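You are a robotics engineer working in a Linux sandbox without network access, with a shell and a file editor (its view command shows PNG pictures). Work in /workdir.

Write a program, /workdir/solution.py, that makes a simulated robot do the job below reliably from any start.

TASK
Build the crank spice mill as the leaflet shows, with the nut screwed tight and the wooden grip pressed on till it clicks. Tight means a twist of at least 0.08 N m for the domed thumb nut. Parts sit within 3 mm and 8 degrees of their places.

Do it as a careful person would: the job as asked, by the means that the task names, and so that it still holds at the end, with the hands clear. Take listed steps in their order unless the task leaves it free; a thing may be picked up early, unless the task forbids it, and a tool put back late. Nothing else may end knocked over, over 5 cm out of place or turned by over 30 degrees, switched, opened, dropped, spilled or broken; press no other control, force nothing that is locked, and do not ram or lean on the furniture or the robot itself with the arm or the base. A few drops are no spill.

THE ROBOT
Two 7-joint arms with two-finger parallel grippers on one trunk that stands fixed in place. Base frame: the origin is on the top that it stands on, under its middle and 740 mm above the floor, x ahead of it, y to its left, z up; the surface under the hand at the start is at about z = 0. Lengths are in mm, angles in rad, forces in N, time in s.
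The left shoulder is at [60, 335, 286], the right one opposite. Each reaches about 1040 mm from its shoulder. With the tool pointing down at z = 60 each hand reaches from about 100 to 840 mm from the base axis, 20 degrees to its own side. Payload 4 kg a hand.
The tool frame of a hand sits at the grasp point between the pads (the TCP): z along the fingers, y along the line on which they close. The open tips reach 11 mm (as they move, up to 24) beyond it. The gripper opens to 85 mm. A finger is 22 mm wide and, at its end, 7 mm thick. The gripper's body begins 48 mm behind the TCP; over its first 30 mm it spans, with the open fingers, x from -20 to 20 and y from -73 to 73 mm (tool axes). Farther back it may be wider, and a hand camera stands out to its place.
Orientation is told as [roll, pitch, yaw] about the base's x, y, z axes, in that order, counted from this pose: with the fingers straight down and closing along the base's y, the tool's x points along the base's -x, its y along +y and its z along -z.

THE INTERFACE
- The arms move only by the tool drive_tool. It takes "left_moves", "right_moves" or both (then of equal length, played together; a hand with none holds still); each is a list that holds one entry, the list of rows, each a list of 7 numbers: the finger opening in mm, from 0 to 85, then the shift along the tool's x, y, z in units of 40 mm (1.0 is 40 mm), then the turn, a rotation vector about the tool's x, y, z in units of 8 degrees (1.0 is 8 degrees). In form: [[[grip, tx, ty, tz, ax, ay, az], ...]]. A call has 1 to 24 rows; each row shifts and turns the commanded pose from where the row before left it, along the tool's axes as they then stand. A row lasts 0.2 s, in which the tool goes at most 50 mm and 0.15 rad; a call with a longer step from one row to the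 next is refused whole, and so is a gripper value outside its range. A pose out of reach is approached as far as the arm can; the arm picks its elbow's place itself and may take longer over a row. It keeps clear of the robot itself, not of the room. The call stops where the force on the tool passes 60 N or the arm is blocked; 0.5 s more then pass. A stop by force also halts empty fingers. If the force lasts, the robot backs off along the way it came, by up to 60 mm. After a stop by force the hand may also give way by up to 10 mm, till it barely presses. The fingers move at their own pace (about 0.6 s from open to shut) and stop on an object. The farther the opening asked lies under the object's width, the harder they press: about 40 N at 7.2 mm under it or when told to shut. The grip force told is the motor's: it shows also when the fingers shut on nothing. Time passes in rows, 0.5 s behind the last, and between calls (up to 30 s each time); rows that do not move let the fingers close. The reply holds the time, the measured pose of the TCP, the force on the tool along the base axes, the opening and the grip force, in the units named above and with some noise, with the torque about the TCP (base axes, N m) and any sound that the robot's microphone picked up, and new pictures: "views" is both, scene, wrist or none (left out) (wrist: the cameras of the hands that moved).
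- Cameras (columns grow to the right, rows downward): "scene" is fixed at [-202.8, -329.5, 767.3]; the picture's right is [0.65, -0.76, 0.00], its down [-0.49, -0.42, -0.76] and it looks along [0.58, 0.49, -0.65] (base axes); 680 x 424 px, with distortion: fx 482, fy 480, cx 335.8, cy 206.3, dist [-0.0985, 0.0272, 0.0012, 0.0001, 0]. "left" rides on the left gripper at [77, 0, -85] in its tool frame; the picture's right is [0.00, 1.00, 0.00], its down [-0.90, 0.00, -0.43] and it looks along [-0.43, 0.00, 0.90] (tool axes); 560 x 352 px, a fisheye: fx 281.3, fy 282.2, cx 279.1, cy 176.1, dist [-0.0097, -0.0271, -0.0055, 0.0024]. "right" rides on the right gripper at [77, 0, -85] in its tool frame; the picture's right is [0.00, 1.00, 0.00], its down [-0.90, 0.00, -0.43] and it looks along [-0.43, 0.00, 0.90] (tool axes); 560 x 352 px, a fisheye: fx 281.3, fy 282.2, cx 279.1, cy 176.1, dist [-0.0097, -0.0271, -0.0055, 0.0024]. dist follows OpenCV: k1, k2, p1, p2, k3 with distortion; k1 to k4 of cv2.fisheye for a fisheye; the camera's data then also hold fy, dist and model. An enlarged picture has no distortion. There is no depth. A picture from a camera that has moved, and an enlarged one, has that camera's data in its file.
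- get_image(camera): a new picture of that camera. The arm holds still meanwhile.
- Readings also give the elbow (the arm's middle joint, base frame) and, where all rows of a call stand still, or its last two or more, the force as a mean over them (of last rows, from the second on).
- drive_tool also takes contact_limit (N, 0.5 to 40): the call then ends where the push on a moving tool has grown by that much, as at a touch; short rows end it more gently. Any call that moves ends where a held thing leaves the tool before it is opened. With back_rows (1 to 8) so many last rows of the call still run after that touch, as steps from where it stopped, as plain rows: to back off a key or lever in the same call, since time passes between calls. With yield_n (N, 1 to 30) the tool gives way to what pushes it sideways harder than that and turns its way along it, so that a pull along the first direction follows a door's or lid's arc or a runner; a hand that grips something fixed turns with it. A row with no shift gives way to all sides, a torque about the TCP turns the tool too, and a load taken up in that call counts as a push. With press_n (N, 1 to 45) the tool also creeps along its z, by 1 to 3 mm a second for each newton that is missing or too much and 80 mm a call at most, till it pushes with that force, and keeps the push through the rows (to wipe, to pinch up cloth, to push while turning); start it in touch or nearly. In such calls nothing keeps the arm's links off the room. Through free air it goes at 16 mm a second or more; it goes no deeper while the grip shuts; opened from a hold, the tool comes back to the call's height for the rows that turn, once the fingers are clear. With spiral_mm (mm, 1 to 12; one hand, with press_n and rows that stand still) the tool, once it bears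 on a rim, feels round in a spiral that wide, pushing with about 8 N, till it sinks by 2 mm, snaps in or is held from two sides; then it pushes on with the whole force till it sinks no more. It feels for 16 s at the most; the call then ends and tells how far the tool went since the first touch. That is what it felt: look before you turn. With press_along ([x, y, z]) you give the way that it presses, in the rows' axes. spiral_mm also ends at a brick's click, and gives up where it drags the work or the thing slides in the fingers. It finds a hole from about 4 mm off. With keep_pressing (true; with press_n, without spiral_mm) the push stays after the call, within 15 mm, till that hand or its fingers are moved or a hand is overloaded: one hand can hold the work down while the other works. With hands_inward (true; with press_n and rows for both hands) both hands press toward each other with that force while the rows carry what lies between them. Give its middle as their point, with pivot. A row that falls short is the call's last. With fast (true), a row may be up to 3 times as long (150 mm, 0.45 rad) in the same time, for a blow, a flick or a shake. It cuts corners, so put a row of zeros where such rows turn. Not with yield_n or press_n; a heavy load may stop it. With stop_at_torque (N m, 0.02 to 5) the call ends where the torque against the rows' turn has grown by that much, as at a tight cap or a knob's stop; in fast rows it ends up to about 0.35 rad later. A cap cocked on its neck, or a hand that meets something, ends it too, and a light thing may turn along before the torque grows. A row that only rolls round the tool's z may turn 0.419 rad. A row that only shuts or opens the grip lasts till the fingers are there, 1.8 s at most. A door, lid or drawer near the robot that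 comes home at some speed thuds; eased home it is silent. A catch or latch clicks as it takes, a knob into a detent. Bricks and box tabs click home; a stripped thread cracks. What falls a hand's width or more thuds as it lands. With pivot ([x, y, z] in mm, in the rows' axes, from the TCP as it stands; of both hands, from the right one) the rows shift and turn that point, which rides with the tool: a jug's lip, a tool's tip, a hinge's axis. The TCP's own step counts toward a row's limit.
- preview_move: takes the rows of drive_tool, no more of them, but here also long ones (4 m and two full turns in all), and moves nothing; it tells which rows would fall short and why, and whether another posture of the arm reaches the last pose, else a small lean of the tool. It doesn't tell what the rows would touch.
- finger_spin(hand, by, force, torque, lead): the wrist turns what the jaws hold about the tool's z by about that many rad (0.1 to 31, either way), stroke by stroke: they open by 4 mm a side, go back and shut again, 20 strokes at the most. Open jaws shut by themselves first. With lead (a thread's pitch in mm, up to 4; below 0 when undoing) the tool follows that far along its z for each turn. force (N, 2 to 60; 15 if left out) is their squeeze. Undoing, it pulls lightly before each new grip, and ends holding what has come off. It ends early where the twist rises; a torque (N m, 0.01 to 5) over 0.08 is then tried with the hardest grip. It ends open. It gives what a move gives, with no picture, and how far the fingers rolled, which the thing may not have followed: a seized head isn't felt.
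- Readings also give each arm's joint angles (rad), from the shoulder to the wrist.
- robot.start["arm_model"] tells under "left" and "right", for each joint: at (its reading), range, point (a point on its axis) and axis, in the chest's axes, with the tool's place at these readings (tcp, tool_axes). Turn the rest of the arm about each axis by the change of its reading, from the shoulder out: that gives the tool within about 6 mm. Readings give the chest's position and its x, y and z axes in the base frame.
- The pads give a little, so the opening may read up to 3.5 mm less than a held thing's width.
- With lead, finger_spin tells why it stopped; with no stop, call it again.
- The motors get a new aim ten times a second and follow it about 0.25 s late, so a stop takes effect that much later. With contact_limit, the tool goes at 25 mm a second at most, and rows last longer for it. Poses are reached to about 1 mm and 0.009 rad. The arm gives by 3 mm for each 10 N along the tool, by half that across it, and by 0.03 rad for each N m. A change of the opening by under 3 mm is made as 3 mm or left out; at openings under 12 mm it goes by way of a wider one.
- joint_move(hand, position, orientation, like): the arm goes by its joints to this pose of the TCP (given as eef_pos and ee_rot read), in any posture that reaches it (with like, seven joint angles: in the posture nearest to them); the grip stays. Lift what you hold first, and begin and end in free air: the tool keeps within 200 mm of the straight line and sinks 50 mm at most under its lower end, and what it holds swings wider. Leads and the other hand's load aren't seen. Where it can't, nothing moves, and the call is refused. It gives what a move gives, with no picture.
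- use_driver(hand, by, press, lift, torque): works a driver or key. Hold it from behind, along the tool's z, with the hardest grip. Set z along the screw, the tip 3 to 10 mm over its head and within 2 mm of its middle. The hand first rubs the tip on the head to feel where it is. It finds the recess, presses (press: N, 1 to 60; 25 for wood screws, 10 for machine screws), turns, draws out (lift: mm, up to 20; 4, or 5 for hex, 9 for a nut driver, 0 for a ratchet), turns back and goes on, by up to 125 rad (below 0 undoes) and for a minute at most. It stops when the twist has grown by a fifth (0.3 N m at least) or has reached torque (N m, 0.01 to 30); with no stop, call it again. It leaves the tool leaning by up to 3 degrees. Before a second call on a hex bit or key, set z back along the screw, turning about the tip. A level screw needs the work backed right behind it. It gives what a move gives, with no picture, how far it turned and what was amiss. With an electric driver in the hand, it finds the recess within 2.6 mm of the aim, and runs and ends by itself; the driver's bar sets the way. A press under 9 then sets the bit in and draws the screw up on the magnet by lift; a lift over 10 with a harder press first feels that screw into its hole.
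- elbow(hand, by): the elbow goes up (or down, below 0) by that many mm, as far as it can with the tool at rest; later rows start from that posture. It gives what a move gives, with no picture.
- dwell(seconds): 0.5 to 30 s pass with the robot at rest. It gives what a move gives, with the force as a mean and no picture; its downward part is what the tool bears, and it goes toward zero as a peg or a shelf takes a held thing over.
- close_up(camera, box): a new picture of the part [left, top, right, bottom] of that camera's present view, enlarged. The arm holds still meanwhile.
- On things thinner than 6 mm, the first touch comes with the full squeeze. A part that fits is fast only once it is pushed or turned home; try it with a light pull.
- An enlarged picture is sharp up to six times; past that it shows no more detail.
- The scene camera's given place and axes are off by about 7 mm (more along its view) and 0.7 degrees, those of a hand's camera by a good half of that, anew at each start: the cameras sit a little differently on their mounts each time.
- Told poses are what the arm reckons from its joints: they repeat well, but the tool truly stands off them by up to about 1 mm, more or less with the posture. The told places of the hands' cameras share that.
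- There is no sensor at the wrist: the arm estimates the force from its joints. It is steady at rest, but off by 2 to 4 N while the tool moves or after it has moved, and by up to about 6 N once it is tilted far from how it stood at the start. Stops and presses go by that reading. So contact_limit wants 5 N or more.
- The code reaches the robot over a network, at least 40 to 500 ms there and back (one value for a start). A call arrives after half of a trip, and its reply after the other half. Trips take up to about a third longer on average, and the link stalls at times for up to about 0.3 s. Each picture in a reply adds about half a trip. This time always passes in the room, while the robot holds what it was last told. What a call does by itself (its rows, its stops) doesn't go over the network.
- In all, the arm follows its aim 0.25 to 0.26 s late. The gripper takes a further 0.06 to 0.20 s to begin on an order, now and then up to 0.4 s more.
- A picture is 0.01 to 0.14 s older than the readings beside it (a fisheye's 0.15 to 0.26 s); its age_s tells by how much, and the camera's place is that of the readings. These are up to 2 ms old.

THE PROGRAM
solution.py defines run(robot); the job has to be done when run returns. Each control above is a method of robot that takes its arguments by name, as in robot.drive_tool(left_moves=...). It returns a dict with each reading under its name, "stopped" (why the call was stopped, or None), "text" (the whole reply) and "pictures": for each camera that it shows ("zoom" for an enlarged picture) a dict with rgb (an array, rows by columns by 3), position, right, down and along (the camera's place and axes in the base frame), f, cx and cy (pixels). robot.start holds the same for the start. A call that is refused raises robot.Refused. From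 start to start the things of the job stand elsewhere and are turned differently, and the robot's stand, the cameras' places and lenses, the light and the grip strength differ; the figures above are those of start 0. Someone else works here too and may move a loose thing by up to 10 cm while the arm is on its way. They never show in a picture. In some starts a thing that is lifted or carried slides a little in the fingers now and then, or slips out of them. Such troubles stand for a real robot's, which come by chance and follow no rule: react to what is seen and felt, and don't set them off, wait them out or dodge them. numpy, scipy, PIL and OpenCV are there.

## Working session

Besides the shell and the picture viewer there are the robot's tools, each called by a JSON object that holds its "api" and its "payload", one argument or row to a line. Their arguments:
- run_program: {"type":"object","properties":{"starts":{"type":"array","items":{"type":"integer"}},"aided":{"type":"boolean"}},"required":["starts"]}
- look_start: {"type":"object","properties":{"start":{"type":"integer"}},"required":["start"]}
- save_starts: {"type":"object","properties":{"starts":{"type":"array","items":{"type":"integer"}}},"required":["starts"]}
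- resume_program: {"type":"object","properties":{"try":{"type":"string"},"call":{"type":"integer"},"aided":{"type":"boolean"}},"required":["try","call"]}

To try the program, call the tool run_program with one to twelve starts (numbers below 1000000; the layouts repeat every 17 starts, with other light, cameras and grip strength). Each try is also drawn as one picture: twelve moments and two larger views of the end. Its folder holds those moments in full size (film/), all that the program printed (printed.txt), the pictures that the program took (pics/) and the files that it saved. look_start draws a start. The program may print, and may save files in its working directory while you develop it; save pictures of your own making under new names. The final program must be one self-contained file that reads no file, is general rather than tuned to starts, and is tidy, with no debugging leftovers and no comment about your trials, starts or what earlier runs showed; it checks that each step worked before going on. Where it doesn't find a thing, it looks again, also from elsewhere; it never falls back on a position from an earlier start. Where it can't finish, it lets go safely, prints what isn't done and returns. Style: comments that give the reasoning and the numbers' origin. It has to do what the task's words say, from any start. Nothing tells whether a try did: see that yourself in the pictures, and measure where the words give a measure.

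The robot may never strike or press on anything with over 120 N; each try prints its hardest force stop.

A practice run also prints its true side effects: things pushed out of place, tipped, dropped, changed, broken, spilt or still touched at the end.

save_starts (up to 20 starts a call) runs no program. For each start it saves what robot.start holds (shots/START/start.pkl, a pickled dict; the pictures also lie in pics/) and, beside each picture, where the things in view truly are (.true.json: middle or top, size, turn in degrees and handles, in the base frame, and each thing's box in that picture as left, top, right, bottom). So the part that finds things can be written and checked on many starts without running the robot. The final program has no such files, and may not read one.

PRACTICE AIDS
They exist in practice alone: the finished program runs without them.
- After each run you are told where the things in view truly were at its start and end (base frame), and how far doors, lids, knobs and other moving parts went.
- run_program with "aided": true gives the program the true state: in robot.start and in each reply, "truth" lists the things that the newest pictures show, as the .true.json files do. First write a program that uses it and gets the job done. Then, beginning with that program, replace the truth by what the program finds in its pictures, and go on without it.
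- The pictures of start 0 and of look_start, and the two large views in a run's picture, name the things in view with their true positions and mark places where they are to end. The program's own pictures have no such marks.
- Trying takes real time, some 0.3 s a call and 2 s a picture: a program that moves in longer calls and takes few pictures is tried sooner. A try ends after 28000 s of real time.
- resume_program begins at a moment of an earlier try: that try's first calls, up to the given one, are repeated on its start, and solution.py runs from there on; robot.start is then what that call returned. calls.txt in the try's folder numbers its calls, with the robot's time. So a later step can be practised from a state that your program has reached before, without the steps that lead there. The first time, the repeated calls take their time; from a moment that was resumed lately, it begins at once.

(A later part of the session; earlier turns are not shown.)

```bash
cd /workdir; cat dev/p5_chart.py dev/p7_parts.py dev/p8_bench.py dev/p9a_mover.py
```

```text
# ======================================================================================
# Searching the bench for a shape
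# ======================================================================================

def clear_pixels(view):
    """1 where a view shows the room, 0 outside its field and on its own gripper."""
    if not hasattr(view, "clear"):
        grid = np.stack(np.meshgrid(*map(np.arange, view.size)), axis=-1)
        view.clear = view.shows(grid, 4).astype(np.float32)
        for block in gripper(view.opening)[3:] if view.arm else ():
            outline = view.project(carry(view.tool, block.surface(20.0))).astype(np.int32)
            cv2.fillConvexPoly(view.clear, cv2.convexHull(outline), 0)
        view.clear = cv2.erode(view.clear, np.ones((9, 9)))
    return view.clear


class Chart:
    """Views laid over each other on level planes. Only the edges that lie at a plane's own
    height fall together there, so matching a thing plane by plane also tests its height."""

    CELL = 1.5  # mm; about what a pixel spans from the height of the survey
    RISE = 4.0  # mm between planes
    TOP = 90.0  # higher edges lie too near the cameras to be in several views
    MESH = 8  # the lens model is worked out for every eighth cell, and interpolated

    def __init__(self, views, low, high):
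        self.views, self.low = list(views), np.array(low, float)
        knots = [np.arange(a, b, self.CELL * self.MESH) + self.CELL * (self.MESH - 1) / 2
                 for a, b in zip(low, high)]
        self.mesh = np.stack([*np.meshgrid(*knots), np.zeros([len(k) for k in knots[::-1]])], -1)
        self.planes = {}

    def plane(self, height):
        """The edges on a plane, as two channels: the cosine and sine of twice the heading
        of the step across them, which makes light-to-dark and dark-to-light the same."""
        if height not in self.planes:
            edges, weights = 0, 0
            for view in self.views:
                sight = view.camera[:3, 3] - self.mesh - height * UP
                steep = unit(sight)[..., 2:] ** 4  # slanting views blur and hide more
                fine = cv2.resize(np.concatenate([view.project(self.mesh + height * UP), steep], -1)
                                  .astype(np.float32), None, fx=self.MESH, fy=self.MESH)
                weight = sample(clear_pixels(view), fine) * fine[..., 2]
                image = sample(tones(view), fine)
                dx, dy = (cv2.Sobel(image, -1, *order, scale=1 / 8) for order in ((1, 0), (0, 1)))
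                mean = np.full((1, 3), 1 / 3)
                cos, sin = cv2.transform(dx * dx - dy * dy, mean), cv2.transform(2 * dx * dy, mean)
                gain = weight / (cv2.magnitude(cos, sin) + 0.025 ** 2)
                edges, weights = edges + cv2.merge([cos * gain, sin * gain]), weights + weight
            self.planes[height] = edges / (weights[..., None] + 0.02)
        return self.planes[height]

    def guesses(self, shape, stances, period):
        """Likely poses of a shape as (score, frame), the best first. The stances tell how it
        may lie on the bench; it looks the same after a turn by `period` (0 if it is round)."""
        pool = int(np.clip(shape.reach / 22, 1, 3))  # large things are sought on coarser cells
        cell, margin = pool * self.CELL, int(shape.reach / (pool * self.CELL)) + 1

        @functools.cache
        def pooled(height):
            small = cv2.resize(self.plane(height), None, fx=1 / pool, fy=1 / pool,
                               interpolation=cv2.INTER_AREA)
            return [np.pad(channel, margin) for channel in cv2.split(small)]

        def scores(frame):
            edges = shape.edges(carry(inverse(frame), 600 * UP))
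            points, directions = carry(frame, edges[:, :3]), edges[:, 3:] @ frame[:3, :3].T
            lying = np.flatnonzero((np.abs(directions[:, 2]) < 0.92) & (points[:, 2] < self.TOP))
            lying = lying[::len(lying) // 90 + 1]
            total = 0
            for point, direction in zip(points[lying], directions[lying]):
                cos, sin = pooled(round(point[2] / self.RISE) * self.RISE)
                column, row = np.round(point[:2] / cell).astype(int) + margin
                window = np.s_[row:row + len(cos) - 2 * margin,
                               column:column + len(cos[0]) - 2 * margin]
                twice = 2 * heading(direction) + np.pi
                total += cv2.addWeighted(cos[window], np.cos(twice), sin[window], np.sin(twice), 0)
            return total / len(lying)

        tried = [pose(about_z(yaw)) @ shifted(stance, carry(stance, shape.middle) * [-1, -1, 0])
                 for stance in stances for yaw in np.arange(0, period or 0.01, 2.5 / margin)]
        best, which = -1, 0
        for k, score in enumerate(map(scores, tried)):
            best, which = np.maximum(score, best), np.where(score > best, k, which)
        peaks = np.argwhere((best >= cv2.dilate(best, np.ones((7, 7)))) & (best > 0.1))
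        for row, column in sorted(peaks, key=lambda peak: -best[tuple(peak)])[:150]:
            place = self.low + np.array([column, row]) * cell + (cell - self.CELL) / 2
            yield float(best[row, column]), shifted(tried[which[row, column]], [*place, 0])

# ======================================================================================
# The things on the bench. All sizes were measured in enlarged pictures. A thing's frame
# stands in the middle of its foot, with z up.
# ======================================================================================

def square(half, low, high):
    return Box((-half, half), (-half, half), (low, high))


def rod(radius, low, high, chamfer=0.0):
    top = [(radius, high - chamfer), (radius - chamfer, high)] if chamfer else [(radius, high)]
    return Lathe([(0, low), (radius, low), *top, (0, high)])


def washer(radius, height):
    """A part that slides on the 8 mm shaft: a 9 mm hole and chamfers of 1 mm."""
    return Lathe([(4.5, 1), (5.5, 0), (radius - 1, 0), (radius, 1), (radius, height - 1),
                  (radius - 1, height), (5.5, height), (4.5, height - 1)])


def tray(width, rim, rests=()):
    """Of a tray only the rim and the rests show edges; its walls slope into its floor."""
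    bars = [Box((-width / 2, width / 2), (side * 150, side * 147), (rim - 1.5, rim)) for side in (-1, 1)]
    bars += [Box((side * width / 2, side * (width / 2 - 3)), (-150, 150), (rim - 1.5, rim))
             for side in (-1, 1)]
    blocks = [Box((x - 3.5, x + 3.5), (85, 116), (TRAY_FLOOR, 12.5)) for x in rests]
    return Shape(bars + blocks, spacing=8.0, grain=0.8)


TRAY_FLOOR = 4.0
TRAYS = ("burr tray", "crank tray")
FURNITURE = (*TRAYS, "leaflet")
SPINDLE_TOP = 146.6
PIN = np.array([78.0, 0.0, 24.0])  # the tip of the crank's pin
CRANK_PIN = Placed(Lathe([(0, 5.7), (3, 5.7), (3, 22), (1.9, 24), (0, 24)]), [PIN[0], 0, 0])
SPINDLE_END = [square(2.95, 125.5, 135.8), rod(2.5, 135.8, SPINDLE_TOP, 1)]
KNOB = Lathe([(0, 7.6), (3.7, 7.6), (3.7, 16), (6, 16), (7.8, 18), (7.8, 24), (6, 26), (0, 26)])
SHAPES = {
    # The drawer's mouth is on the body's -y side.
    "body": Shape([square(62, 0, 12), square(50, 12, 76), square(54, 76, 86)],
                  [rod(20.4, 76, 86), Box((-40, 40), (-50, 40), (12, 47.4)), square(40, 47.4, 76)],
                  spacing=3.0),
    # The drawer's frame stands at the back face of its front plate; it slides in along y.
    "drawer": Shape([Box((-39, 39), (0, 86), (0, 31.4)), Box((-43.8, 43.8), (-7.6, 0), (0, 38.8)),
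                     Placed(KNOB, [0, 0, 20], turn([np.pi / 2, 0, 0]))],
                    [Box((-35.2, 35.2), (0, 82), (4, 31.4))], spacing=3.0, grain=0.3),
    "ring burr": Shape([Lathe([(15, 0), (19.8, 0), (19.8, 18), (26, 18), (26, 29.2), (25.2, 30),
                               (15.8, 30), (15, 29.2)])]),
    "spindle": Shape([rod(3, 0, 10), Lathe([(0, 10), (13.3, 10), (13.3, 18), (5.5, 39), (0, 39)]),
                      rod(4, 39, 125.5, 1), *SPINDLE_END]),
    "hopper": Shape([Lathe([(27, 0), (29.8, 0), (29.8, 11.5), (46, 39.5), (46, 49.2), (45.2, 50),
                            (43.7, 50), (43.7, 40), (27, 12)])], spacing=3.0),
    "cover": Shape([Lathe([(4.5, 0), (42, 0), (42, 6), (46, 6), (46, 8), (12, 14.2), (12, 25.2),
                           (11.2, 26), (5.3, 26), (4.5, 25.2)])], spacing=3.0),
    "collar": Shape([washer(9, 12)], spacing=1.0),
    "setting ring": Shape([washer(17.6, 10)], spacing=1.5, grain=0.25),
    # The crank's frame stands under its eye, with x toward the pin.
    "crank": Shape([square(8.9, 0, 8), Box((8.9, 85.8), (-5.8, 5.8), (0.3, 5.7)), CRANK_PIN],
                   [square(3.4, 0, 8)], spacing=1.5, grain=0.2),
    "nut": Shape([Lathe([(0, 0), (11.6, 0), (11.6, 11.5), (11.1, 12.5), (9, 17.3), (5, 20), (0, 20)])],
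                 spacing=1.0, grain=0.25),
    "grip": Shape([Lathe([(0, 0), (8.8, 0), (13, 8.4), (14, 19.4), (13.1, 26.4), (8, 32), (0, 33)])],
                  spacing=1.5, grain=0.25),
    "burr tray": tray(230, 16),
    "crank tray": tray(200, 13, rests=(-19.5, 34.5)),
    # The leaflet's frame stands under the middle of its lower edge; it leans back along y.
    "leaflet": Shape([Placed(Box((-210, 210), (0, 3), (0, 297)), [0, 0, 0], turn([-0.47, 0, 0]))],
                     spacing=10.0, grain=1.5),
}
# Two details that are measured by themselves, from close up.
TIP = Shape([rod(4, 100, 125.5, 1), *SPINDLE_END], spacing=0.6)
CRANK_END = Shape([Box((50, 85.8), (-5.8, 5.8), (0.3, 5.7)), CRANK_PIN], spacing=0.7)

# After what turn about its z a thing looks the same again. Those left out are round.
PERIODS = {"body": np.pi / 2, "drawer": 2 * np.pi, "crank": 2 * np.pi, "burr tray": np.pi,
           "crank tray": np.pi, "leaflet": np.pi}

# Green less blue, in tones, as the least and the most. Steel measures 0.03 to 0.26, pale
# wood 0.29 to 0.45 and brass 0.40 to 0.83; the rest is room for the light's colour.
STEEL, WOOD, BRASS = (-0.15, 0.29), (0.22, 0.56), (0.33, 1.2)
HUES = {"drawer": WOOD, "grip": WOOD, "hopper": BRASS, "setting ring": BRASS, "nut": BRASS,
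        "ring burr": STEEL, "cover": STEEL, "collar": STEEL, "crank": STEEL}

# ======================================================================================
# What is known of the bench
# ======================================================================================

def best_views(views, point, count=4):
    """The views that look down on a point most steeply."""
    def merit(view):
        pixel = view.project(point)
        clear = sample(clear_pixels(view), pixel[None, None])[0, 0] * view.shows(pixel)
        return clear * unit(view.camera[:3, 3] - point)[2]
    return [view for view in sorted(views, key=merit, reverse=True)[:count] if merit(view) > 0.3]


def colours_fit(name, frame, views):
    """Whether most of what the views show at that place has the thing's colour."""
    if name not in HUES:
        return True
    points = carry(frame, SHAPES[name].top)
    _, green, blue = np.vstack([sample(tones(view), view.project(points)[None])[0]
                                for view in views]).T
    least, most = HUES[name]
    right = (least < green - blue) & (green - blue < most)
    # The crank's tone is 4.2 to 4.8; a tray is as grey, but at 4.9 to 5.6.
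    return np.mean(right & (green < 5.0) if name == "crank" else right) > 0.55


def stances(name):
    """The ways in which a thing may lie on the bench."""
    if name == "crank":  # flat, across something, or with either end up on a rim
        return [pose(turn([0, pitch, 0]), height * UP)
                for height, pitch in ((2, 0), (13, 0), (2, -0.3), (18, 0.25))]
    if name in FURNITURE:  # half a turn on from here, these face the robot
        return [pose(about_z(np.pi))]
    return [pose(None, 0 * UP if name == "body" else 3 * UP)]


def readings(name, frame):
    """The poses that a rough sighting of a thing could also stand for."""
    def about(point, *turns):
        return [frame @ pose(rotation, point) @ pose(None, np.negative(point)) for rotation in turns]

    if name == "crank":  # it may lie on a rim, on a rest or on another part
        return about([38, 0, 3], *(about_z(end) @ turn([0, pitch, 0]) @ turn([roll, 0, 0])
                                   for end in (0, np.pi) for roll, pitch in
                                   ((0, 0), (0, 0.3), (0, -0.3), (0.7, 0), (-0.7, 0))))
    if name == "drawer":
        return [frame, *about([0, 36, 0], about_z(np.pi)), *about([0, 42, 0], about_z(np.pi))]
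    return [frame]


class Bench:
    """Where the things stand, as last seen."""

    def __init__(self):
        self.places = {}

    def floor(self, point):
        """The height of what a thing would stand on there."""
        for name in self.places.keys() & TRAYS:
            if np.all(np.abs(carry(inverse(self.places[name]), point)[:2]) < SHAPES[name].high[:2]):
                return TRAY_FLOOR
        return 0.0

    def neighbours(self, name, frame):
        """The things that may hide some of this one, as (shape, frame)."""
        middle = carry(frame, SHAPES[name].middle)
        return [(SHAPES[other], place) for other, place in self.places.items()
                if other not in (name, *FURNITURE) and SHAPES[name].reach + SHAPES[other].reach
                > np.linalg.norm(carry(place, SHAPES[other].middle) - middle)]

    def taken(self, name, frame):
        """Whether a thing with this pose would lie within another."""
        if name in FURNITURE:
            return np.mean([self.floor(at) > 0 for at in carry(frame, SHAPES[name].cloud[::20])]) > 0.1
        points = carry(frame, SHAPES[name].top)
        return any(np.mean(shape.holds(carry(inverse(place), points))) > 0.15
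                   for shape, place in self.neighbours(name, frame))

    def measure(self, name, frames, views, doubt):
        """The best fit of a thing that stands on the bench, from any of these poses."""
        others = self.neighbours(name, frames[0])
        free = SLIDE + SWIVEL * (name in PERIODS)
        if name == "crank":
            free += LIFT + TILT
        elif name not in FURNITURE:
            height = self.floor(carry(frames[0], SHAPES[name].middle)) + (name == "spindle")
            frames = [upright(frame, height) for frame in frames]
        return max((fit(SHAPES[name], frame, views, free, doubt, others) for frame in frames),
                   key=lambda found: found.share)

    def sightings(self, name, chart):
        """Fits of a thing to the four likeliest places on a chart, the best first."""
        shape, found = SHAPES[name], []
        for score, frame in chart.guesses(shape, stances(name), PERIODS.get(name, 0)):
            views = best_views(chart.views, carry(frame, shape.middle))
            if views and not self.taken(name, frame) and colours_fit(name, frame, views):
                sighting = self.measure(name, readings(name, frame), views, 4.0)
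                if not self.taken(name, sighting.frame):
                    found.append((score + sighting.share, sighting))
            if len(found) == 4:
                break
        return [sighting for _, sighting in sorted(found, key=lambda entry: -entry[0])]


# ======================================================================================
# Getting about
# ======================================================================================

WRIST_CEILING = 580.0  # a shelf hangs over the bench from 640 mm up
CARRY_HEIGHT = 62.0  # over every low part, also one that has been moved unseen
STRAIN_LIMIT = 0.8
COLUMN = Lathe([(0, 0), (52, 0), (52, 190), (72, 210), (72, 360), (0, 360)]).surface(8.0)
MAST = rod(58, 0, 330).surface(8.0)


class Mover:
    """Moves the hands about the bench, clear of what is known to stand there."""

    def __init__(self, robot):
        self.rig = Rig(robot)
        self.bench = Bench()
        self.places = self.bench.places
        self.parks = {}

    def obstacles(self, arm, without=(), at_once=False):
        """Points on all that this hand could run into. In plans the other hand counts only
        if it has to stay; else it makes way in time."""
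        other = self.rig.other(arm)
        clouds = [MAST, *(COLUMN + each.shoulder * [1, 1, 0] for each in self.rig.arms)]
        if other.needed or at_once:
            clouds += [carry(other.pose, block.surface(10.0)) for block in self.hand(other)]
        clouds += [carry(frame, SHAPES[name].cloud) for name, frame in self.places.items()
                   if name not in without]
        return np.vstack(clouds)

    def clearance(self, blocks, tool, obstacles):
        """How near these blocks in the tool's frame come to an obstacle, up to 30 mm. The wall
        at the bench's right end, 650 mm from the leaflet's middle, counts from 600 mm on."""
        corners = np.vstack([block.corners for block in blocks])
        local = carry(inverse(tool), obstacles)
        near = local[np.all((local > corners.min(0) - 30) & (local < corners.max(0) + 30), axis=1)]
        wall = carry(tool, corners)[:, 1].min() - (self.places["leaflet"][1, 3] - 600)
        return min(30.0, wall, *(block.distance(near).min(initial=30.0) for block in blocks))

    def headroom(self, blocks, tool):
        """How high the lowest corner of these blocks is over the bench or a tray's floor."""
        corners = carry(tool, np.vstack([block.corners for block in blocks]))
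        return min(corner[2] - self.bench.floor(corner)
                   for corner in corners[np.argsort(corners[:, 2])[:8]])

    def hand(self, arm):
        """The gripper and what it holds, as blocks."""
        blocks = gripper(arm.width if arm.load else max(arm.opening, arm.width))
        return blocks + [arm.load.bounds()] if arm.load else blocks

    def travel(self, arm, goal, opening=None):
        """Up, across and down to the goal, once the other hand is out of the way."""
        other = self.rig.other(arm)
        if not other.needed:
            self.park(other)
        self.cross(arm, goal, opening)

    def park(self, arm):
        if gap(arm.aim, self.parks[arm])[0] > 5:
            self.cross(arm, self.parks[arm])

    def cross(self, arm, goal, opening=None):
        """Empty jaws go to the new opening on the way across, when they are clear."""
        start, blocks, obstacles = arm.aim, self.hand(arm), self.obstacles(arm, at_once=True)
        opening = arm.opening if arm.load or opening is None else opening
        blocks = blocks + gripper(opening) * (opening != arm.opening)
        lowest = max(start[2, 3], goal[2, 3])
        if np.hypot(*(goal - start)[:2, 3]) > 60:
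            lowest = max(lowest, *(end[2, 3] + CARRY_HEIGHT - self.headroom(blocks, end)
                                   for end in (start, goal)))
        best = np.inf, None
        for height in np.arange(lowest, max(lowest, WRIST_CEILING - HAND) + 1, 20):
            above = [shifted(end, (height - end[2, 3]) * UP) for end in (start, goal)]
            routes = [(arm.route_strain(route) + 0.004 * len(route), route)
                      for route in arm.routes(*above)]
            for cost, route in sorted(routes, key=lambda entry: entry[0]):
                cost += (height - lowest) / 400
                if cost < best[0]:
                    room = min(self.clearance(blocks, tool, obstacles) for tool in route)
                    if room > 1.0:
                        best = min(best, (cost + max(0, 15 - room) / 15, [above[0], *route]),
                                   key=lambda entry: entry[0])
            if best[0] < 0.45 + (height - lowest) / 400:
                break
        if best[1] is None:
            raise Trouble(f"the {arm.side} hand has no free way")
        if opening != arm.opening and best[1][0][2, 3] > start[2, 3] + 1:
            arm.go(best[1][0])
        arm.opening = opening
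        way = [*best[1], goal]
        for part in np.array_split(way, len(way) // 14 + 1):
            arm.go(*part, rest=1)
            arm.raise_elbow()

    def vantage(self, arm, point, radius, height, yaw, slant):
        """The reachable pose with a free view of a point that is nearest to the wished one."""
        blocks, obstacles = gripper(WIDE_OPEN), self.obstacles(arm)
        changes = itertools.product(wrap(circle(16)), (0, -0.15, 0.15, -0.3, 0.3, 0.5),
                                    (0, -0.3, 0.3, -0.55, 0.55), (1, 1.25, 0.8, 1.5))
        for aside, flatter, lean, farther in sorted(changes, key=lambda change: np.abs(
                np.subtract(change, [0, 0, 0, 1])) @ [0.5, 1.5, 0.7, 1.2]):
            tool = arm.looking_at(point, height * farther, yaw + aside, slant + flatter, lean)
            # The picture spans -0.18 to 1.06 rad from the fingers' line; the palm hides its end.
            if not (0 <= slant + flatter + lean <= 0.8 and arm.strain(tool) < 0.6
                    and tool[2, 3] - HAND * tool[2, 2] <= WRIST_CEILING):
                continue
            sight = carry(tool, arm.mount[:3, 3]) - point
            along = np.clip((obstacles - point) @ unit(sight), radius + 10, np.linalg.norm(sight))
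            if (np.linalg.norm(obstacles - point - np.outer(along, unit(sight)), axis=1).min() > 8
                    and self.headroom(blocks, tool) > 25
                    and self.clearance(blocks, tool, obstacles) > 15):
                return tool
        raise Trouble(f"the {arm.side} hand can't get a view of {np.round(point)}")

    def look(self, arm, point, radius, height, yaw, slant):
        """An enlarged picture of what lies within the radius round a point."""
        goal = self.vantage(arm, point, radius, height, yaw, slant)
        self.travel(arm, goal, WIDE_OPEN)
        return arm.zoom(ball(point, radius))

    def nearer_arm(self, point):
        """The empty arm that gets over a point more easily; at a tie, the one on that side."""
        return min((arm for arm in self.rig.arms if not arm.load), key=lambda arm: np.linalg.norm(point - arm.shoulder) / 1000 + min(
            1.0, arm.strain(pose(downward(arm.easy_yaw(point)), point * [1, 1, 0] + 200 * UP))))
```

```bash
cd /workdir; cat dev/p9b_finder.py dev/dbg.py; cat dev/lg.sh; ls runs | tail -8; ls dev
```

```text
# ======================================================================================
# Finding things
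# ======================================================================================

# Looks at the body from which a hand camera's mount is worked out, as (roll, height, slant):
# rolling the hand shows a sideways offset, and two heights part it from a tilt.
MOUNT_LOOKS = ((0, 288, 0.3), (1.5, 288, 0.1), (1.5, 170, 0.35), (0, 170, 0.15),
               (-1.5, 170, 0.35), (-1.5, 288, 0.55))
# Spots that together show the bench, as x and the distance to either side of the body.
SURVEY_SPOTS = ((440, 230), (200, 120), (200, 330), (380, 400))
OUTER_SPOTS = ((60, 180), (40, 450), (520, 330), (200, 0))
SURVEY_HEIGHT = 335.0
# Large and plain things are sought first, so that the small ones aren't found on them.
SEARCH_ORDER = (*FURNITURE, "drawer", "hopper", "cover", "spindle", "ring burr", "crank",
                "setting ring", "nut", "grip", "collar")
SIGHTED = 0.3  # the share of its edges from which a thing counts as seen
LINTEL = line_edge((-38, -50, 47.4), (38, -50, 47.4), 3.0)  # the top of the drawer's mouth


def fit_tip(frame, view, others=()):
    """The pose of an upright spindle by its tip, with the turn of its square."""
    found = max((fit(TIP, frame @ pose(about_z(yaw)), [view], SLIDE + SWIVEL, 2.0, others)
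                 for yaw in (0, -np.pi / 6, np.pi / 6)), key=lambda found: found.share)
    if found.share < SIGHTED:
        raise Trouble("the spindle's tip doesn't show where it should")
    return found


class Finder(Mover):
    """Finds the things and measures where they stand."""

    def __init__(self, robot):
        super().__init__(robot)
        self.built = []  # the parts that are on the mill

    def survey(self):
        """Find the body, calibrate both hand cameras on it, and chart the bench."""
        self.places["body"] = self.first_sight()
        middle = self.places["body"][:3, 3]
        # Till it is found, the leaflet is taken to stand as close behind the body as it can.
        self.places["leaflet"] = pose(about_z(-np.pi / 2), middle + [90, 0, 0])
        self.leave_start(middle[1])
        close, wide = [], []
        for arm in self.rig.arms:
            for roll, height, slant in MOUNT_LOOKS:
                close.append(self.look(arm, middle + 43 * UP, 95, height,
                                       arm.easy_yaw(middle) + roll, slant))
                wide += [arm.snap()] * (height > 250)
            wide += [self.overlook(arm, spot) for spot in self.spots(arm, SURVEY_SPOTS)]
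        for doubt in (9.0, 2.0):
            found = fit(SHAPES["body"], self.places["body"], close, SLIDE + SWIVEL, doubt,
                        calibrate=self.rig.arms)
            self.places["body"] = found.frame
        if np.sort(found.shares)[2] < SIGHTED:
            raise Trouble("the pictures of the body don't agree")
        chart = Chart(wide, (-50, middle[1] - 440), (720, middle[1] + 480))
        for name in SEARCH_ORDER:
            for sighting in self.bench.sightings(name, chart)[:1]:
                if sighting.share > SIGHTED:
                    self.places[name] = sighting.frame

    def first_sight(self):
        """The body's rough place: where two uncalibrated cameras agree on it."""
        pictures = self.rig.robot.start["pictures"]
        views = [View(pictures[arm.side], arm) for arm in self.rig.arms] + [View(pictures["scene"])]
        seen = []
        for extra in (None, *self.rig.arms, *self.rig.arms):
            if extra:  # a step toward the robot shows more of the bench, and uncovers it
                extra.go(shifted(extra.aim, [-50, 0, 0]), rest=2)
                views = [extra.snap()]
            for view in views:
                seen += self.bench.sightings("body", Chart([view], (100, -450), (620, 550)))[:1]
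            for one, other in itertools.combinations(seen, 2):
                if gap(one.frame, other.frame)[0] < 40 and min(one.share, other.share) > SIGHTED:
                    return one.frame
        raise Trouble("the mill's body is not to be seen")

    def leave_start(self, middle):
        """Get down from under the shelf, and out to either side of the work."""
        for arm, side in zip(self.rig.arms, (1, -1)):
            place = np.array([400, middle + side * 480, 250])
            self.parks[arm] = pose(downward(arm.easy_yaw(place)), place)
            x, y = arm.aim[:2, 3]
            arm.go(pose(arm.aim[:3, :3], [x, y, 250]), pose(arm.aim[:3, :3], [min(x, 400), y, 250]))
        for arm in sorted(self.rig.arms, key=lambda arm: gap(arm.aim, self.parks[arm])[0]):
            arm.swing(self.parks[arm])

    def spots(self, arm, pattern):
        middle = np.mean([park[1, 3] for park in self.parks.values()])
        side = np.sign(arm.shoulder[1])
        return [np.array([x, middle + side * aside, 0]) for x, aside in pattern]

    def overlook(self, arm, spot, roll=0.0):
        """A wide picture of the bench round a spot."""
        goal = self.vantage(arm, spot, 160, SURVEY_HEIGHT, arm.easy_yaw(spot) + roll, 0.2)
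        self.travel(arm, goal, WIDE_OPEN)
        return arm.snap()

    def inspect(self, arm, name, frame, yaw):
        """Measure a thing in close pictures, steep and slanting. True if it is there."""
        shape = SHAPES[name]
        middle = carry(frame, shape.middle)
        looks = [(0, 0.15), (0, 0.5)] + [(1.4, 0.45)] * (name == "crank")
        views = [self.look(arm, middle, shape.reach + 12, 140 + shape.reach, yaw + roll, slant)
                 for roll, slant in looks]
        found = self.bench.measure(name, readings(name, frame), views, 3.0)
        if min(found.shares, default=0) < 0.7 * SIGHTED or found.share < SIGHTED or not colours_fit(
                name, found.frame, views):
            return False
        if name == "spindle":
            view = self.look(arm, carry(found.frame, 132 * UP), 22, 135, yaw, 0.5)
            found = fit_tip(found.frame, view)
        self.note(name, found.frame)
        return True

    def note(self, name, frame):
        """Record a thing's pose; what has been built onto the body goes along with it."""
        if name == "body":  # its sides look alike, so take the turn nearest to the last one
            old = self.places["body"]
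            change = heading(frame[:3, 0]) - heading(old[:3, 0])
            frame = frame @ pose(about_z(wrap(change, np.pi / 2) - change))
            for part in self.built:
                self.places[part] = frame @ inverse(old) @ self.places[part]
        self.places[name] = frame

    def seek(self, name, near=None):
        """Look for a thing round a place, then over the whole bench."""
        if name != "body":
            self.places.pop(name, None)
        spots = [spot for pattern in (SURVEY_SPOTS, OUTER_SPOTS) for arm in self.rig.arms
                 for spot in self.spots(arm, pattern)]
        if near is not None:
            spots = sorted([near * [1, 1, 0], *spots], key=lambda spot: np.hypot(*(spot - near)[:2]))
        for spot in spots:
            arm = self.nearer_arm(spot)
            try:
                views = [self.overlook(arm, spot, roll) for roll in (-0.8, 0.8)]
                chart = Chart(views, spot[:2] - 230, spot[:2] + 230)
                for sighting in self.bench.sightings(name, chart)[:2]:
                    place = sighting.frame[:3, 3]
                    arm = self.nearer_arm(place)
                    if sighting.share > SIGHTED and self.inspect(arm, name, sighting.frame,
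                                                                 arm.easy_yaw(place)):
                        return
            except Trouble as trouble:
                print(f"looking for the {name}: {trouble}")
        raise Trouble(f"the {name} is not to be found")

    def locate(self, name, arm=None, yaw=None):
        """Bring a thing's place up to date; it may have been moved."""
        if name not in self.places:
            return self.seek(name)
        place = self.places[name][:3, 3]
        arm = arm or self.nearer_arm(place)
        if not self.inspect(arm, name, self.places[name], arm.easy_yaw(place) if yaw is None else yaw):
            print(f"the {name} is not where it was")
            self.seek(name, place)

    def shows_mouth(self, frame):
        """Whether the side of the body that is -y in this frame has the drawer's mouth."""
        middle = carry(frame, [0, -50, 30])
        view = self.look(self.nearer_arm(middle), middle, 60, 190, heading(frame[:3, 1]), 0.7)
        edges = Edges(view, carry(frame, LINTEL[:, :3]), LINTEL[:, 3:] @ frame[:3, :3].T, 4.0)
        # The mouth's top edge is borne out along most of its length; the wood's figure on a
        # plain side gives 0.45 at the most.
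        return np.mean(edges.match(np.zeros(len(LINTEL)), 1.0)[1]) > 0.6


# ---- development hooks (not part of the final file)
import pickle, traceback, time as _time, base64
np.set_printoptions(suppress=True, precision=2, linewidth=200)
RESUME = None
#RESUME#
_S = dict(calls=0, views=[], fits={}, tag='', b=None, t0=_time.time())
_NAMES = {id(s): n for n, s in SHAPES.items()} | {id(TIP): 'TIP', id(CRANK_END): 'CRANK_END'}
def desc(F): return f"{np.round(F[:3,3],1)}{np.round(np.degrees(Rotation.from_matrix(F[:3,:3]).as_euler('xyz')),1)}"
_print = print; _LOG = open('log.txt', 'w')
def log(*a): _print(f"[{_S['calls']} v{len(_S['views'])} {_S['b'].rig.reading['time']:.0f}s]", *a, file=_LOG, flush=True)
def print(*a):
    log(*a)
    if not a[0].startswith('done'): _print(a[0][:110])
def hook(cls, name, after=None, before=None):
    old = getattr(cls, name)
    def new(self, *a, **k):
        tag = _S['tag']; _S['tag'] = name
        if before: before(self, *a, **k)
        try: r = old(self, *a, **k)
        finally: _S['tag'] = tag
        if after: after(r, self, *a, **k)
        return r
    setattr(cls, name, new)
_call = Rig.call
def call(self, control, **k):
    r = _call(self, control, **k)
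    if 'heard' in r['text']: log('HEARD', [l for l in r['text'].splitlines() if 'heard' in l])
    if r['stopped'] and 'changed by as much' not in r['stopped']: log('STOP', control, r['stopped'][:200])
    if control == 'finger_spin': a = getattr(self, k['hand']); log('spin', r['fingers rolled'], desc(a.pose), a.width, r[k['hand'] + '_wrist_torque'])
    return r
Rig.call = call
_vinit = View.__init__
def vinit(self, picture, arm=None):
    _vinit(self, picture, arm); self.call = _S['calls']; self.tag = _S['tag']
View.__init__ = vinit
def _keep(v):
    v.no = len(_S['views'])
    _S['views'].append(dict(tag=v.tag, call=v.call, png=cv2.imencode('.png', v.rgb, [cv2.IMWRITE_PNG_COMPRESSION, 1])[1].tobytes(), focal=v.focal, centre=v.centre, lens=v.lens, dist=v.dist, told=v.told,
                            side=v.arm.side if v.arm else None, tool=v.tool, opening=v.opening, mount=v.arm.mount.copy() if v.arm else None, places=dict(_S['b'].places)))
    return v
for _n in ('snap', 'zoom'):
    def _mk(old): return lambda self, *a: (lambda v: v if hasattr(v, 'no') else _keep(v))(old(self, *a))
    setattr(Arm, _n, _mk(getattr(Arm, _n)))
_fit = fit
def fit(shape, frame, views, free, doubt=2.0, others=(), *a, **k):
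    f = _fit(shape, frame, views, free, doubt, others, *a, **k); _S['last'] = f
    for v in views:
        if hasattr(v, 'no') and v.lens is None and f.share >= _S['fits'].get(v.no, dict(share=-1))['share']:
            _S['fits'][v.no] = dict(share=f.share, shares=f.shares, name=_NAMES.get(id(shape)), start=frame, frame=f.frame, others=[(_NAMES.get(id(s)), p) for s, p in others])
    return f
def best(): f = _S['fits'].get(len(_S['views']) - 1); return f"{np.round(f['shares'],2)} {desc(f['frame'])}" if f else ''
def J(a): return np.round(a.read('joint angles') * a.mirror, 1)
hook(Finder, 'survey', lambda r, s: [log('  ', n, desc(F)) for n, F in s.places.items()] + [log('mount', a.side, desc(inverse(NOMINAL_MOUNT) @ a.mount)) for a in s.rig.arms])
hook(Finder, 'inspect', lambda r, s, arm, name, frame, yaw: log('inspect', arm.side, name, r, best()))
hook(Finder, 'overlook'); hook(Finder, 'seek', before=lambda s, n, near=None: log('seek', n))
hook(Finder, 'shows_mouth', lambda r, s, f: log('mouth', r, desc(f)))
hook(Builder, 'choose_site', lambda r, s: log('site', desc(r[0]), r[1]))
hook(Handler, 'grasp', lambda r, s, name, arm, g, o: log('held', name, 'w', arm.width, best(), 'J', J(arm)), lambda s, name, arm, g, o: log('grasp', name, arm.side, 'cost', round(g.cost, 2), desc(s.places[name] @ g.tool), 'open', o, 'strain', round(arm.strain(s.places[name] @ g.tool), 2)))
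def _pre(s): _S['hold'] = s.hold
hook(Load, 'check', lambda r, s: log('check', s.name, np.round(_S['fits'][len(_S['views']) - 1]['share'], 2), 'SLID ' + desc(inverse(_S['hold']) @ s.hold) if s.hold is not _S['hold'] else ''), _pre)
hook(Handler, 'lower', lambda r, s, arm, *a, **k: log('lower', r, desc(arm.load.frame), 'F', arm.read('force')))
hook(Handler, 'release', before=lambda s, arm: log('release', arm.load.name, desc(arm.load.frame)))
hook(Builder, 'sight_entry', lambda r, s, *a: log('entry', best()))
hook(Builder, 'sight_body'); hook(Builder, 'sight_crank', lambda r, s, *a: log('crank', best()))
hook(Builder, 'sight_drawer', lambda r, s: log('drawer', r, best()))
hook(Arm, 'jaws', lambda r, s, o: o == 0 and _S['tag'] == 'press_grip_on' and log('pliers', s.width, s.read('force'), desc(s.pose)))
hook(Builder, 'press_grip_on')
def _rec(s):
    log('   at', ' < '.join(f'{f.name}' for f in traceback.extract_tb(__import__('sys').exc_info()[2])[::-1] if f.name != 'new'), [(a.side, desc(a.pose), a.width) for a in s.rig.arms])
hook(Builder, 'recover', before=_rec)
def _arr(s, goal, stopped):
    d, a = gap(s.pose, goal)
    if stopped or d > 5 or a > .04: log('SHORT', s.side, J(s), 'model', np.round(s.posture(s.pose)[0], 1), 'goal', desc(goal), np.round(s.posture(goal)[0], 1), ' | '.join(l for l in s.rig.reading['text'].splitlines() if not l.startswith(('left_', 'right_', 'chest')))[:500])
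hook(Arm, 'arrived', before=_arr)
def _snap(s, step):
    k = _S['step'] = _S.get('step', -1) + 1
    log('STEP', k, f"real {_time.time() - _S['t0']:.0f}s")
    if not any(a.load for a in s.rig.arms):
        pickle.dump(dict(step=k, call=_S['calls'], places=s.places, built=s.built, site=getattr(s, 'site', None), arms={a.side: dict(mount=a.mount, aim=a.aim, opening=a.opening, park=s.parks.get(a)) for a in s.rig.arms}), open(f'state{k}.pkl', 'wb'))
hook(Builder, 'attempt', before=_snap)
_init = Builder.__init__
def init(self, robot):
    if RESUME:
        robot.start['arm_model'] = {s: dict(point=[[60, 335 * k, 0]], axis=[[0, 0, -k]]) for s, k in (('left', 1), ('right', -1))}
        robot.start['pictures'] = {s: robot.get_image(camera=s)['pictures'][s] for s in ('left', 'right')}
    _init(self, robot); _S['b'] = self
    if RESUME:
        st = pickle.loads(base64.b64decode(RESUME)); _S['calls'] = st['call'] + 2; _S['skip'] = st['step']
        self.places.update(st['places']); self.built = st['built']; self.site = st['site']
        for a in self.rig.arms:
            d = st['arms'][a.side]; a.mount, a.aim, a.opening = d['mount'], d['aim'], d['opening']; self.parks[a] = d['park']
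        old = self.attempt
        def attempt(step):
            if _S['skip'] > 0: _S['skip'] -= 1; _S['step'] = _S.get('step', -1) + 1; return True
            return old(step)
        self.attempt = attempt
Builder.__init__ = init
class Proxy:
    def __init__(s, r): s.r = r; s.start = r.start; s.Refused = r.Refused
    def __getattr__(s, n):
        def f(**k):
            _S['calls'] += 1; return getattr(s.r, n)(**k)
        return f
_run = run
def run(robot):
    try: _run(Proxy(robot))
    except Exception: traceback.print_exc(file=__import__('sys').stdout)
    finally: pickle.dump(_S['views'], open('D.pkl', 'wb')); pickle.dump(_S['fits'], open('F.pkl', 'wb'))
# sh dev/lg.sh run [grep pattern] : the log of a run
d=$(ls -d /workdir/runs/${1}* | tail -1); echo $d; grep -E "${2:-.}" $d/log.txt | grep -v "done: " | sed -E 's/  +/ /g; s/\[ /[/g' | cut -c1-${3:-210}
021_start30
021_start31
021_start32
021_start33
022_start0
023_start0
024_start0
025_start0
M.pkl
ba.py
base0.py
dbg.py
layouts.py
lg.sh
mk.sh
models0.py
mont.py
off.py
old
ov.py
p1_frames.py
p2_view.py
p3_shape.py
p4_fit.py
p5_chart.py
p6_arm.py
p7_parts.py
p8_bench.py
p9a_mover.py
p9b_finder.py
p9c_handler.py
p9d_builder.py
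pr.sh
sheet.py
```

```bash
cd /workdir; sh dev/lg.sh 025 . 200 | head -70; ls runs/025_start0
```

```text
/workdir/runs/025_start0
[354 v0 779s] STEP 9 real 764s
[361 v3 793s] inspect left crank True [0.56 0.61 0.73] [471.8 -84.8 18.2][-21.2 11. -68.1]
[361 v3 793s] grasp crank right cost 0.65 [494.9 -116.1 36.7][-154.4 -34.7 100.8] open 26.6 strain 0.0
[380 v5 830s] held crank w 11.8 [0.72] [471.2 -84.7 17.7][-20.6 10. -67.6] J [0.2 1.1 0.2 1.2 -0.6 1.4 2.1]
[383 v6 836s] check crank 0.71 SLID [0.2 0. -1.3][-0. -1.1 -0. ]
[384 v7 836s] entry [0.64] [420.5 172.2 51. ][0. 0. -33.7]
[391 v7 847s] lower False [420.2 171.9 188.8][-0.1 0.1 -33.7] F [-1.7 -2.5 0.6]
[397 v7 857s] lower False [419.9 173.2 180.3][0.6 -0.2 -33.7] F [-0.7 -2.5 4.3]
[398 v7 859s] trouble: the crank catches 2.3 mm over its seat
[398 v7 859s] at put_on < stack < attempt [('left', '[400.8 657.5 250.9][179.9 0.1 43.8]', 84.7), ('right', '[448.3 154.2 231.8][-179.6 -27.4 146.3]', 11.8)]
[401 v8 861s] check crank 0.74 SLID [1.2 0.2 2.7][0.3 0.2 0.7]
[402 v9 861s] entry [0.59] [420.6 172.3 51. ][0. 0. -71.9]
[409 v9 872s] lower True [420.3 172.1 192.6][0. -0.1 -71.8] F [0. -1.3 -0.9]
[410 v9 874s] lower False [420.2 172. 189.6][0.2 0. -71.8] F [1.5 -1.2 0.8]
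[416 v9 883s] lower True [420.8 172.6 182.5][0.3 0.3 -71.9] F [-0.3 -0.8 -1.1]
[417 v9 885s] lower True [421.2 172.4 182.2][-0. 0.4 -71.7] F [0.4 -1.8 -1.3]
[418 v9 887s] trouble: the crank catches 4.2 mm over its seat
[418 v9 887s] at put_on < stack < attempt [('left', '[400.8 657.5 250.9][179.9 0.1 43.8]', 84.7), ('right', '[432. 140.9 232.3][-178.9 -28.2 107.1]', 11.8)]
[421 v10 889s] check crank 0.67 SLID [0.1 -0.1 2.1][0.2 0.9 0.2]
[422 v11 889s] entry [0.68] [420.8 172.5 51. ][0. 0. -81.1]
[425 v11 895s] lower True [420.5 172.5 195. ][-0. -0. -81.1] F [0.5 0.3 -0.8]
[426 v11 897s] lower False [420.8 172.7 189.9][-0. -0. -81.1] F [1. -2.4 0.7]
[432 v11 905s] lower True [421.3 173.2 184.6][-0.1 -0. -81. ] F [-0.2 -2.1 0.4]
[433 v11 908s] lower True [421.3 173.2 184.1][0.1 0.6 -81.2] F [2.7 -0.2 -1.2]
[434 v11 909s] trouble: the crank catches 6.1 mm over its seat
[434 v11 909s] at put_on < stack < attempt [('left', '[400.8 657.5 250.9][179.9 0.1 43.8]', 84.7), ('right', '[425.4 141.2 230.2][-178.7 -26.7 97.5]', 11.8)]
[437 v12 912s] check crank 0.65 SLID [0.2 0.1 2.3][0. 2. 0.]
[438 v13 912s] entry [0.66] [420.2 173.2 51. ][0. 0. -94.8]
[445 v13 922s] lower True [420. 173.3 196.7][0.1 0. -95. ] F [1.6 0.1 -1.4]
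[446 v13 924s] lower False [419.9 173.3 189. ][0.1 0. -95. ] F [2.2 -3.1 -0.8]
[452 v13 932s] lower True [420.1 173.8 186.4][0.1 0.1 -95. ] F [1.3 0.3 2. ]
[453 v13 935s] lower True [420.4 173.6 185.7][-0.1 0.4 -95. ] F [1.5 0.2 0.1]
[454 v13 937s] trouble: the crank catches 7.7 mm over its seat
[454 v13 937s] at put_on < stack < attempt [('left', '[400.8 657.5 250.9][179.9 0.1 43.8]', 84.7), ('right', '[417.1 142.1 229.5][-178.6 -24.5 83.6]', 11.8)]
[457 v14 939s] check crank 0.6 
[458 v15 939s] entry [0.67] [420.9 173.5 51. ][0. 0. -68.5]
[465 v15 950s] lower True [420.3 173.8 195.8][0.1 0.2 -68.3] F [0. 0.9 1.9]
[466 v15 952s] lower False [420. 173.4 190.2][0.1 0.2 -68.3] F [0.1 -0.7 -0.4]
[472 v15 961s] lower True [421.6 173.6 185.4][0.1 -0.1 -68.2] F [0.2 0. 1.5]
[473 v15 963s] lower True [421.7 173.4 185.4][0.3 0.2 -68.3] F [0.4 0. 0.9]
[474 v15 964s] trouble: the crank catches 7.4 mm over its seat
[474 v15 964s] at put_on < stack < attempt [('left', '[400.9 657.5 250.9][179.9 0.1 43.8]', 84.7), ('right', '[432.5 144. 229.7][-178.5 -24.8 110.3]', 11.8)]
[475 v15 965s] STEP 10 real 1114s
[478 v16 978s] check crank 0.69 SLID [-0.7 0.4 2.4][0.3 4.4 -0.5]
[480 v16 982s] lower True [298.3 29.9 14.7][0.8 -0.4 -89.8] F [1.3 -1.9 -0.1]
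[480 v16 982s] release crank [298.3 29.9 14.7][0.8 -0.4 -89.8]
[482 v16 985s] STEP 11 real 1147s
[482 v16 985s] STEP 12 real 1147s
D.pkl
F.pkl
calls.txt
film
film.png
log.txt
pics
printed.txt
solution.py
state11.pkl
state12.pkl
state9.pkl
```

```bash
cd /workdir; cat dev/ov.py; sh dev/lg.sh 024 . 180 | tail -60
```

```text
"""python3 dev/ov.py run cols size view_no... -> /tmp/a.png ; green = best fit, red = start"""
exec(open('/workdir/dev/off.py').read())
run=sorted(glob.glob(f'/workdir/runs/{sys.argv[1]}*'))[-1]
D=pickle.load(open(run+'/D.pkl','rb')); F=pickle.load(open(run+'/F.pkl','rb')); ALL=SHAPES|dict(TIP=TIP,CRANK_END=CRANK_END)
ims=[]; nos=[]
for a in sys.argv[4:]:
    nos+=list(range(int(a.split('-')[0]),int(a.split('-')[1])+1)) if '-' in a else [int(a)]
for i in nos:
    d=D[i]; arms={s:FakeArm(s) for s in('left','right')}; v=thaw(d,arms); v.arm.mount=d['mount']
    im=np.uint8(255*(v.rgb[:,:,::-1]/255.)**.7).copy(); f=F.get(i); t=f"{i} {d['tag']}"
    if f and not os.environ.get('RAW'):
        overlay(v,ALL[f['name']],f['frame'],[(ALL[n],p) for n,p in f['others']],im=im); t+=f" {f['name']} {f['share']:.2f}"
    cv2.putText(im,t,(4,22),0,.7,(0,0,255),2); ims.append(im)
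mont(ims,'/tmp/a.png',int(sys.argv[2]),int(sys.argv[3]))
[280 v41 633s] lower False [420.8 171.9 138.8][-0.2 -0.4 -59.7] F [-1. -4.1 1.6]
[286 v41 642s] lower True [421.3 171.7 130.1][-0.3 0. -60.2] F [-1.1 -0.3 3.9]
[287 v41 643s] lower False [421.6 171.8 129.8][0. 0. -60.2] F [-1.9 -0.6 6.4]
[287 v41 643s] release cover [421.6 171.8 129.8][0. 0. -60.2]
[289 v41 646s] STEP 7 real 683s
[295 v43 673s] inspect left collar True [0.83 0.76] [366.7 25. 4. ][0. 0. 0.]
[295 v43 673s] grasp collar left cost 0.0 [366.7 25. 30.1][180. 0. -150.] open 33 strain 0.0
[303 v45 695s] held collar w 18.1 [0.75] [366.1 24.6 4.9][-0.3 -0.2 0.1] J [-0.7 0.7 0.1 1.9 -0.1 0.5 -1.8]
[307 v46 706s] check collar 0.81 
[308 v47 706s] entry [0.74] [420.8 172. 51. ][0. 0. -73.9]
[315 v47 718s] lower False [421. 171.9 175.8][0.1 0.1 134.9] F [-0.3 -2.9 4.2]
[321 v47 728s] lower True [420. 171.4 155.8][0.3 -0. 134.8] F [-1.6 -2.5 4.4]
[322 v47 729s] lower False [420.1 171.4 155.8][0.3 -0. 134.8] F [-2.2 -2.2 6.9]
[322 v47 729s] release collar [420.1 171.4 155.8][0.3 -0. 134.8]
[324 v47 732s] STEP 8 real 822s
[330 v49 743s] inspect left setting ring True [0.66 0.68] [363.7 -30.2 4. ][0. 0. 0.]
[330 v49 743s] grasp setting ring left cost 0.0 [363.7 -30.2 28.6][180. 0. 30.] open 50 strain 0.0
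[336 v51 752s] held setting ring w 35.9 [0.72] [364.1 -30.3 4.9][0.4 -0.6 -0.2] J [-1. 0.8 -0.2 1.8 0.2 0.6 1.2]
[340 v52 760s] check setting ring 0.72 
[341 v53 760s] entry [0.69] [420.5 171.9 51. ][0. 0. -70.3]
[344 v53 768s] lower False [420.2 171.5 176.5][-0.3 -0. -59.9] F [-0.5 -1.6 1.6]
[350 v53 776s] lower False [420.6 171.9 167.9][0. 0. -60.3] F [-0.7 -2. 3.5]
[350 v53 776s] release setting ring [420.6 171.9 167.9][0. 0. -60.3]
[352 v53 779s] STEP 9 real 899s
[361 v56 801s] inspect right crank True [0.67 0.58 0.51] [471.4 -84.6 16.8][-19. 10.6 -68.1]
[361 v56 801s] grasp crank right cost 0.85 [481.5 -107.1 37.7][-180. 26.7 111.9] open 26.6 strain 0.0
[371 v58 819s] held crank w 13.3 [0.52] [472.5 -86.4 16.4][-18.6 9.9 -67.9] J [1. 0.9 0.4 1.6 0.2 0.8 1.1]
[374 v58 831s] trouble: the right hand fell 40 mm and 0.33 rad short (out of reach)
[374 v58 831s] at arrived < go < cross < travel < put_on < stack < attempt [('left', '[400.6 657.7 250.9][180. 0.1 43.7]', 46.6), ('right', '[430.8 173.9 246.9][159.2 33.6 -101.3]'
[375 v58 832s] trouble: the right hand fell 40 mm and 0.33 rad short (out of reach)
[375 v58 832s] at arrived < go < cross < travel < put_on < stack < attempt [('left', '[400.6 657.7 250.9][180. 0.1 43.7]', 46.6), ('right', '[430.8 174. 247.6][159.3 33.6 -101.2]',
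[376 v58 833s] trouble: the right hand fell 40 mm and 0.33 rad short (out of reach)
[376 v58 833s] at arrived < go < cross < travel < put_on < stack < attempt [('left', '[400.6 657.7 250.9][180. 0.1 43.7]', 46.6), ('right', '[430.7 174. 247.5][159.3 33.6 -101.2]',
[377 v58 834s] trouble: the right hand fell 40 mm and 0.33 rad short (out of reach)
[377 v58 834s] at arrived < go < cross < travel < put_on < stack < attempt [('left', '[400.6 657.7 250.9][180. 0.1 43.7]', 46.6), ('right', '[430.8 174. 247.6][159.3 33.6 -101.2]',
[378 v58 836s] trouble: the right hand fell 40 mm and 0.33 rad short (out of reach)
[378 v58 836s] at arrived < go < cross < travel < put_on < stack < attempt [('left', '[400.6 657.7 250.9][180. 0.1 43.7]', 46.6), ('right', '[430.8 174. 247.5][159.3 33.6 -101.2]',
[378 v58 836s] STEP 10 real 960s
[379 v58 837s] trouble: the right hand fell 262 mm and 0.49 rad short (out of reach)
[379 v58 837s] at arrived < go < cross < travel < set_down < <lambda> < attempt [('left', '[400.7 657.6 250.9][180. 0.1 43.7]', 46.6), ('right', '[421.6 173. 246.5][159.2 33.6 -100
[380 v58 838s] trouble: the right hand fell 255 mm and 0.46 rad short (out of reach)
[380 v58 838s] at arrived < go < cross < travel < set_down < <lambda> < attempt [('left', '[400.6 657.7 250.9][180. 0.1 43.7]', 46.6), ('right', '[412.4 171.7 245.3][158.9 33.2 -98
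[381 v58 840s] trouble: the right hand fell 249 mm and 0.44 rad short (out of reach)
[381 v58 840s] at arrived < go < cross < travel < set_down < <lambda> < attempt [('left', '[400.6 657.7 250.9][180. 0.1 43.7]', 46.6), ('right', '[402.4 170.2 244.4][158.5 33.6 -97
[382 v58 841s] trouble: the right hand fell 242 mm and 0.41 rad short (out of reach)
[382 v58 841s] at arrived < go < cross < travel < set_down < <lambda> < attempt [('left', '[400.6 657.6 250.9][180. 0.1 43.7]', 46.6), ('right', '[393.3 169.3 242.9][158. 33.2 -96.
[383 v58 842s] trouble: the right hand fell 235 mm and 0.39 rad short (out of reach)
[383 v58 842s] at arrived < go < cross < travel < set_down < <lambda> < attempt [('left', '[400.7 657.6 250.9][180. 0.1 43.7]', 46.6), ('right', '[383.3 168. 241.7][158. 33.2 -94.9
[383 v58 842s] STEP 11 real 969s
[383 v58 842s] STEP 12 real 969s
[384 v58 843s] trouble: the right hand fell 468 mm and 1.72 rad short (out of reach)
[384 v58 843s] at arrived < go < cross < park < <lambda> < attempt [('left', '[400.6 657.7 250.9][180. 0.1 43.7]', 46.6), ('right', '[383.3 165.1 248.5][157.6 32.8 -94.6]', 13.3)]
[385 v58 845s] trouble: the right hand fell 466 mm and 1.72 rad short (out of reach)
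[385 v58 845s] at arrived < go < cross < park < <lambda> < attempt [('left', '[400.6 657.7 250.9][180. 0.1 43.7]', 46.6), ('right', '[383.3 163.4 251.2][157.7 32.9 -94.6]', 13.3)]
[386 v58 846s] trouble: the right hand fell 465 mm and 1.72 rad short (out of reach)
[386 v58 846s] at arrived < go < cross < park < <lambda> < attempt [('left', '[400.6 657.7 250.9][180. 0.1 43.7]', 46.6), ('right', '[383.1 162.3 250.6][157.7 32.8 -94.6]', 13.3)]
[387 v58 847s] trouble: the right hand fell 464 mm and 1.72 rad short (out of reach)
[387 v58 847s] at arrived < go < cross < park < <lambda> < attempt [('left', '[400.6 657.7 250.9][180. 0.1 43.7]', 46.6), ('right', '[383.1 160.7 249.4][157.8 32.7 -94.5]', 13.3)]
[388 v58 848s] trouble: the right hand fell 462 mm and 1.72 rad short (out of reach)
[388 v58 848s] at arrived < go < cross < park < <lambda> < attempt [('left', '[400.6 657.7 250.9][180. 0.1 43.7]', 46.6), ('right', '[383. 159.2 250.7][158.1 32.5 -94.4]', 13.3)]
```

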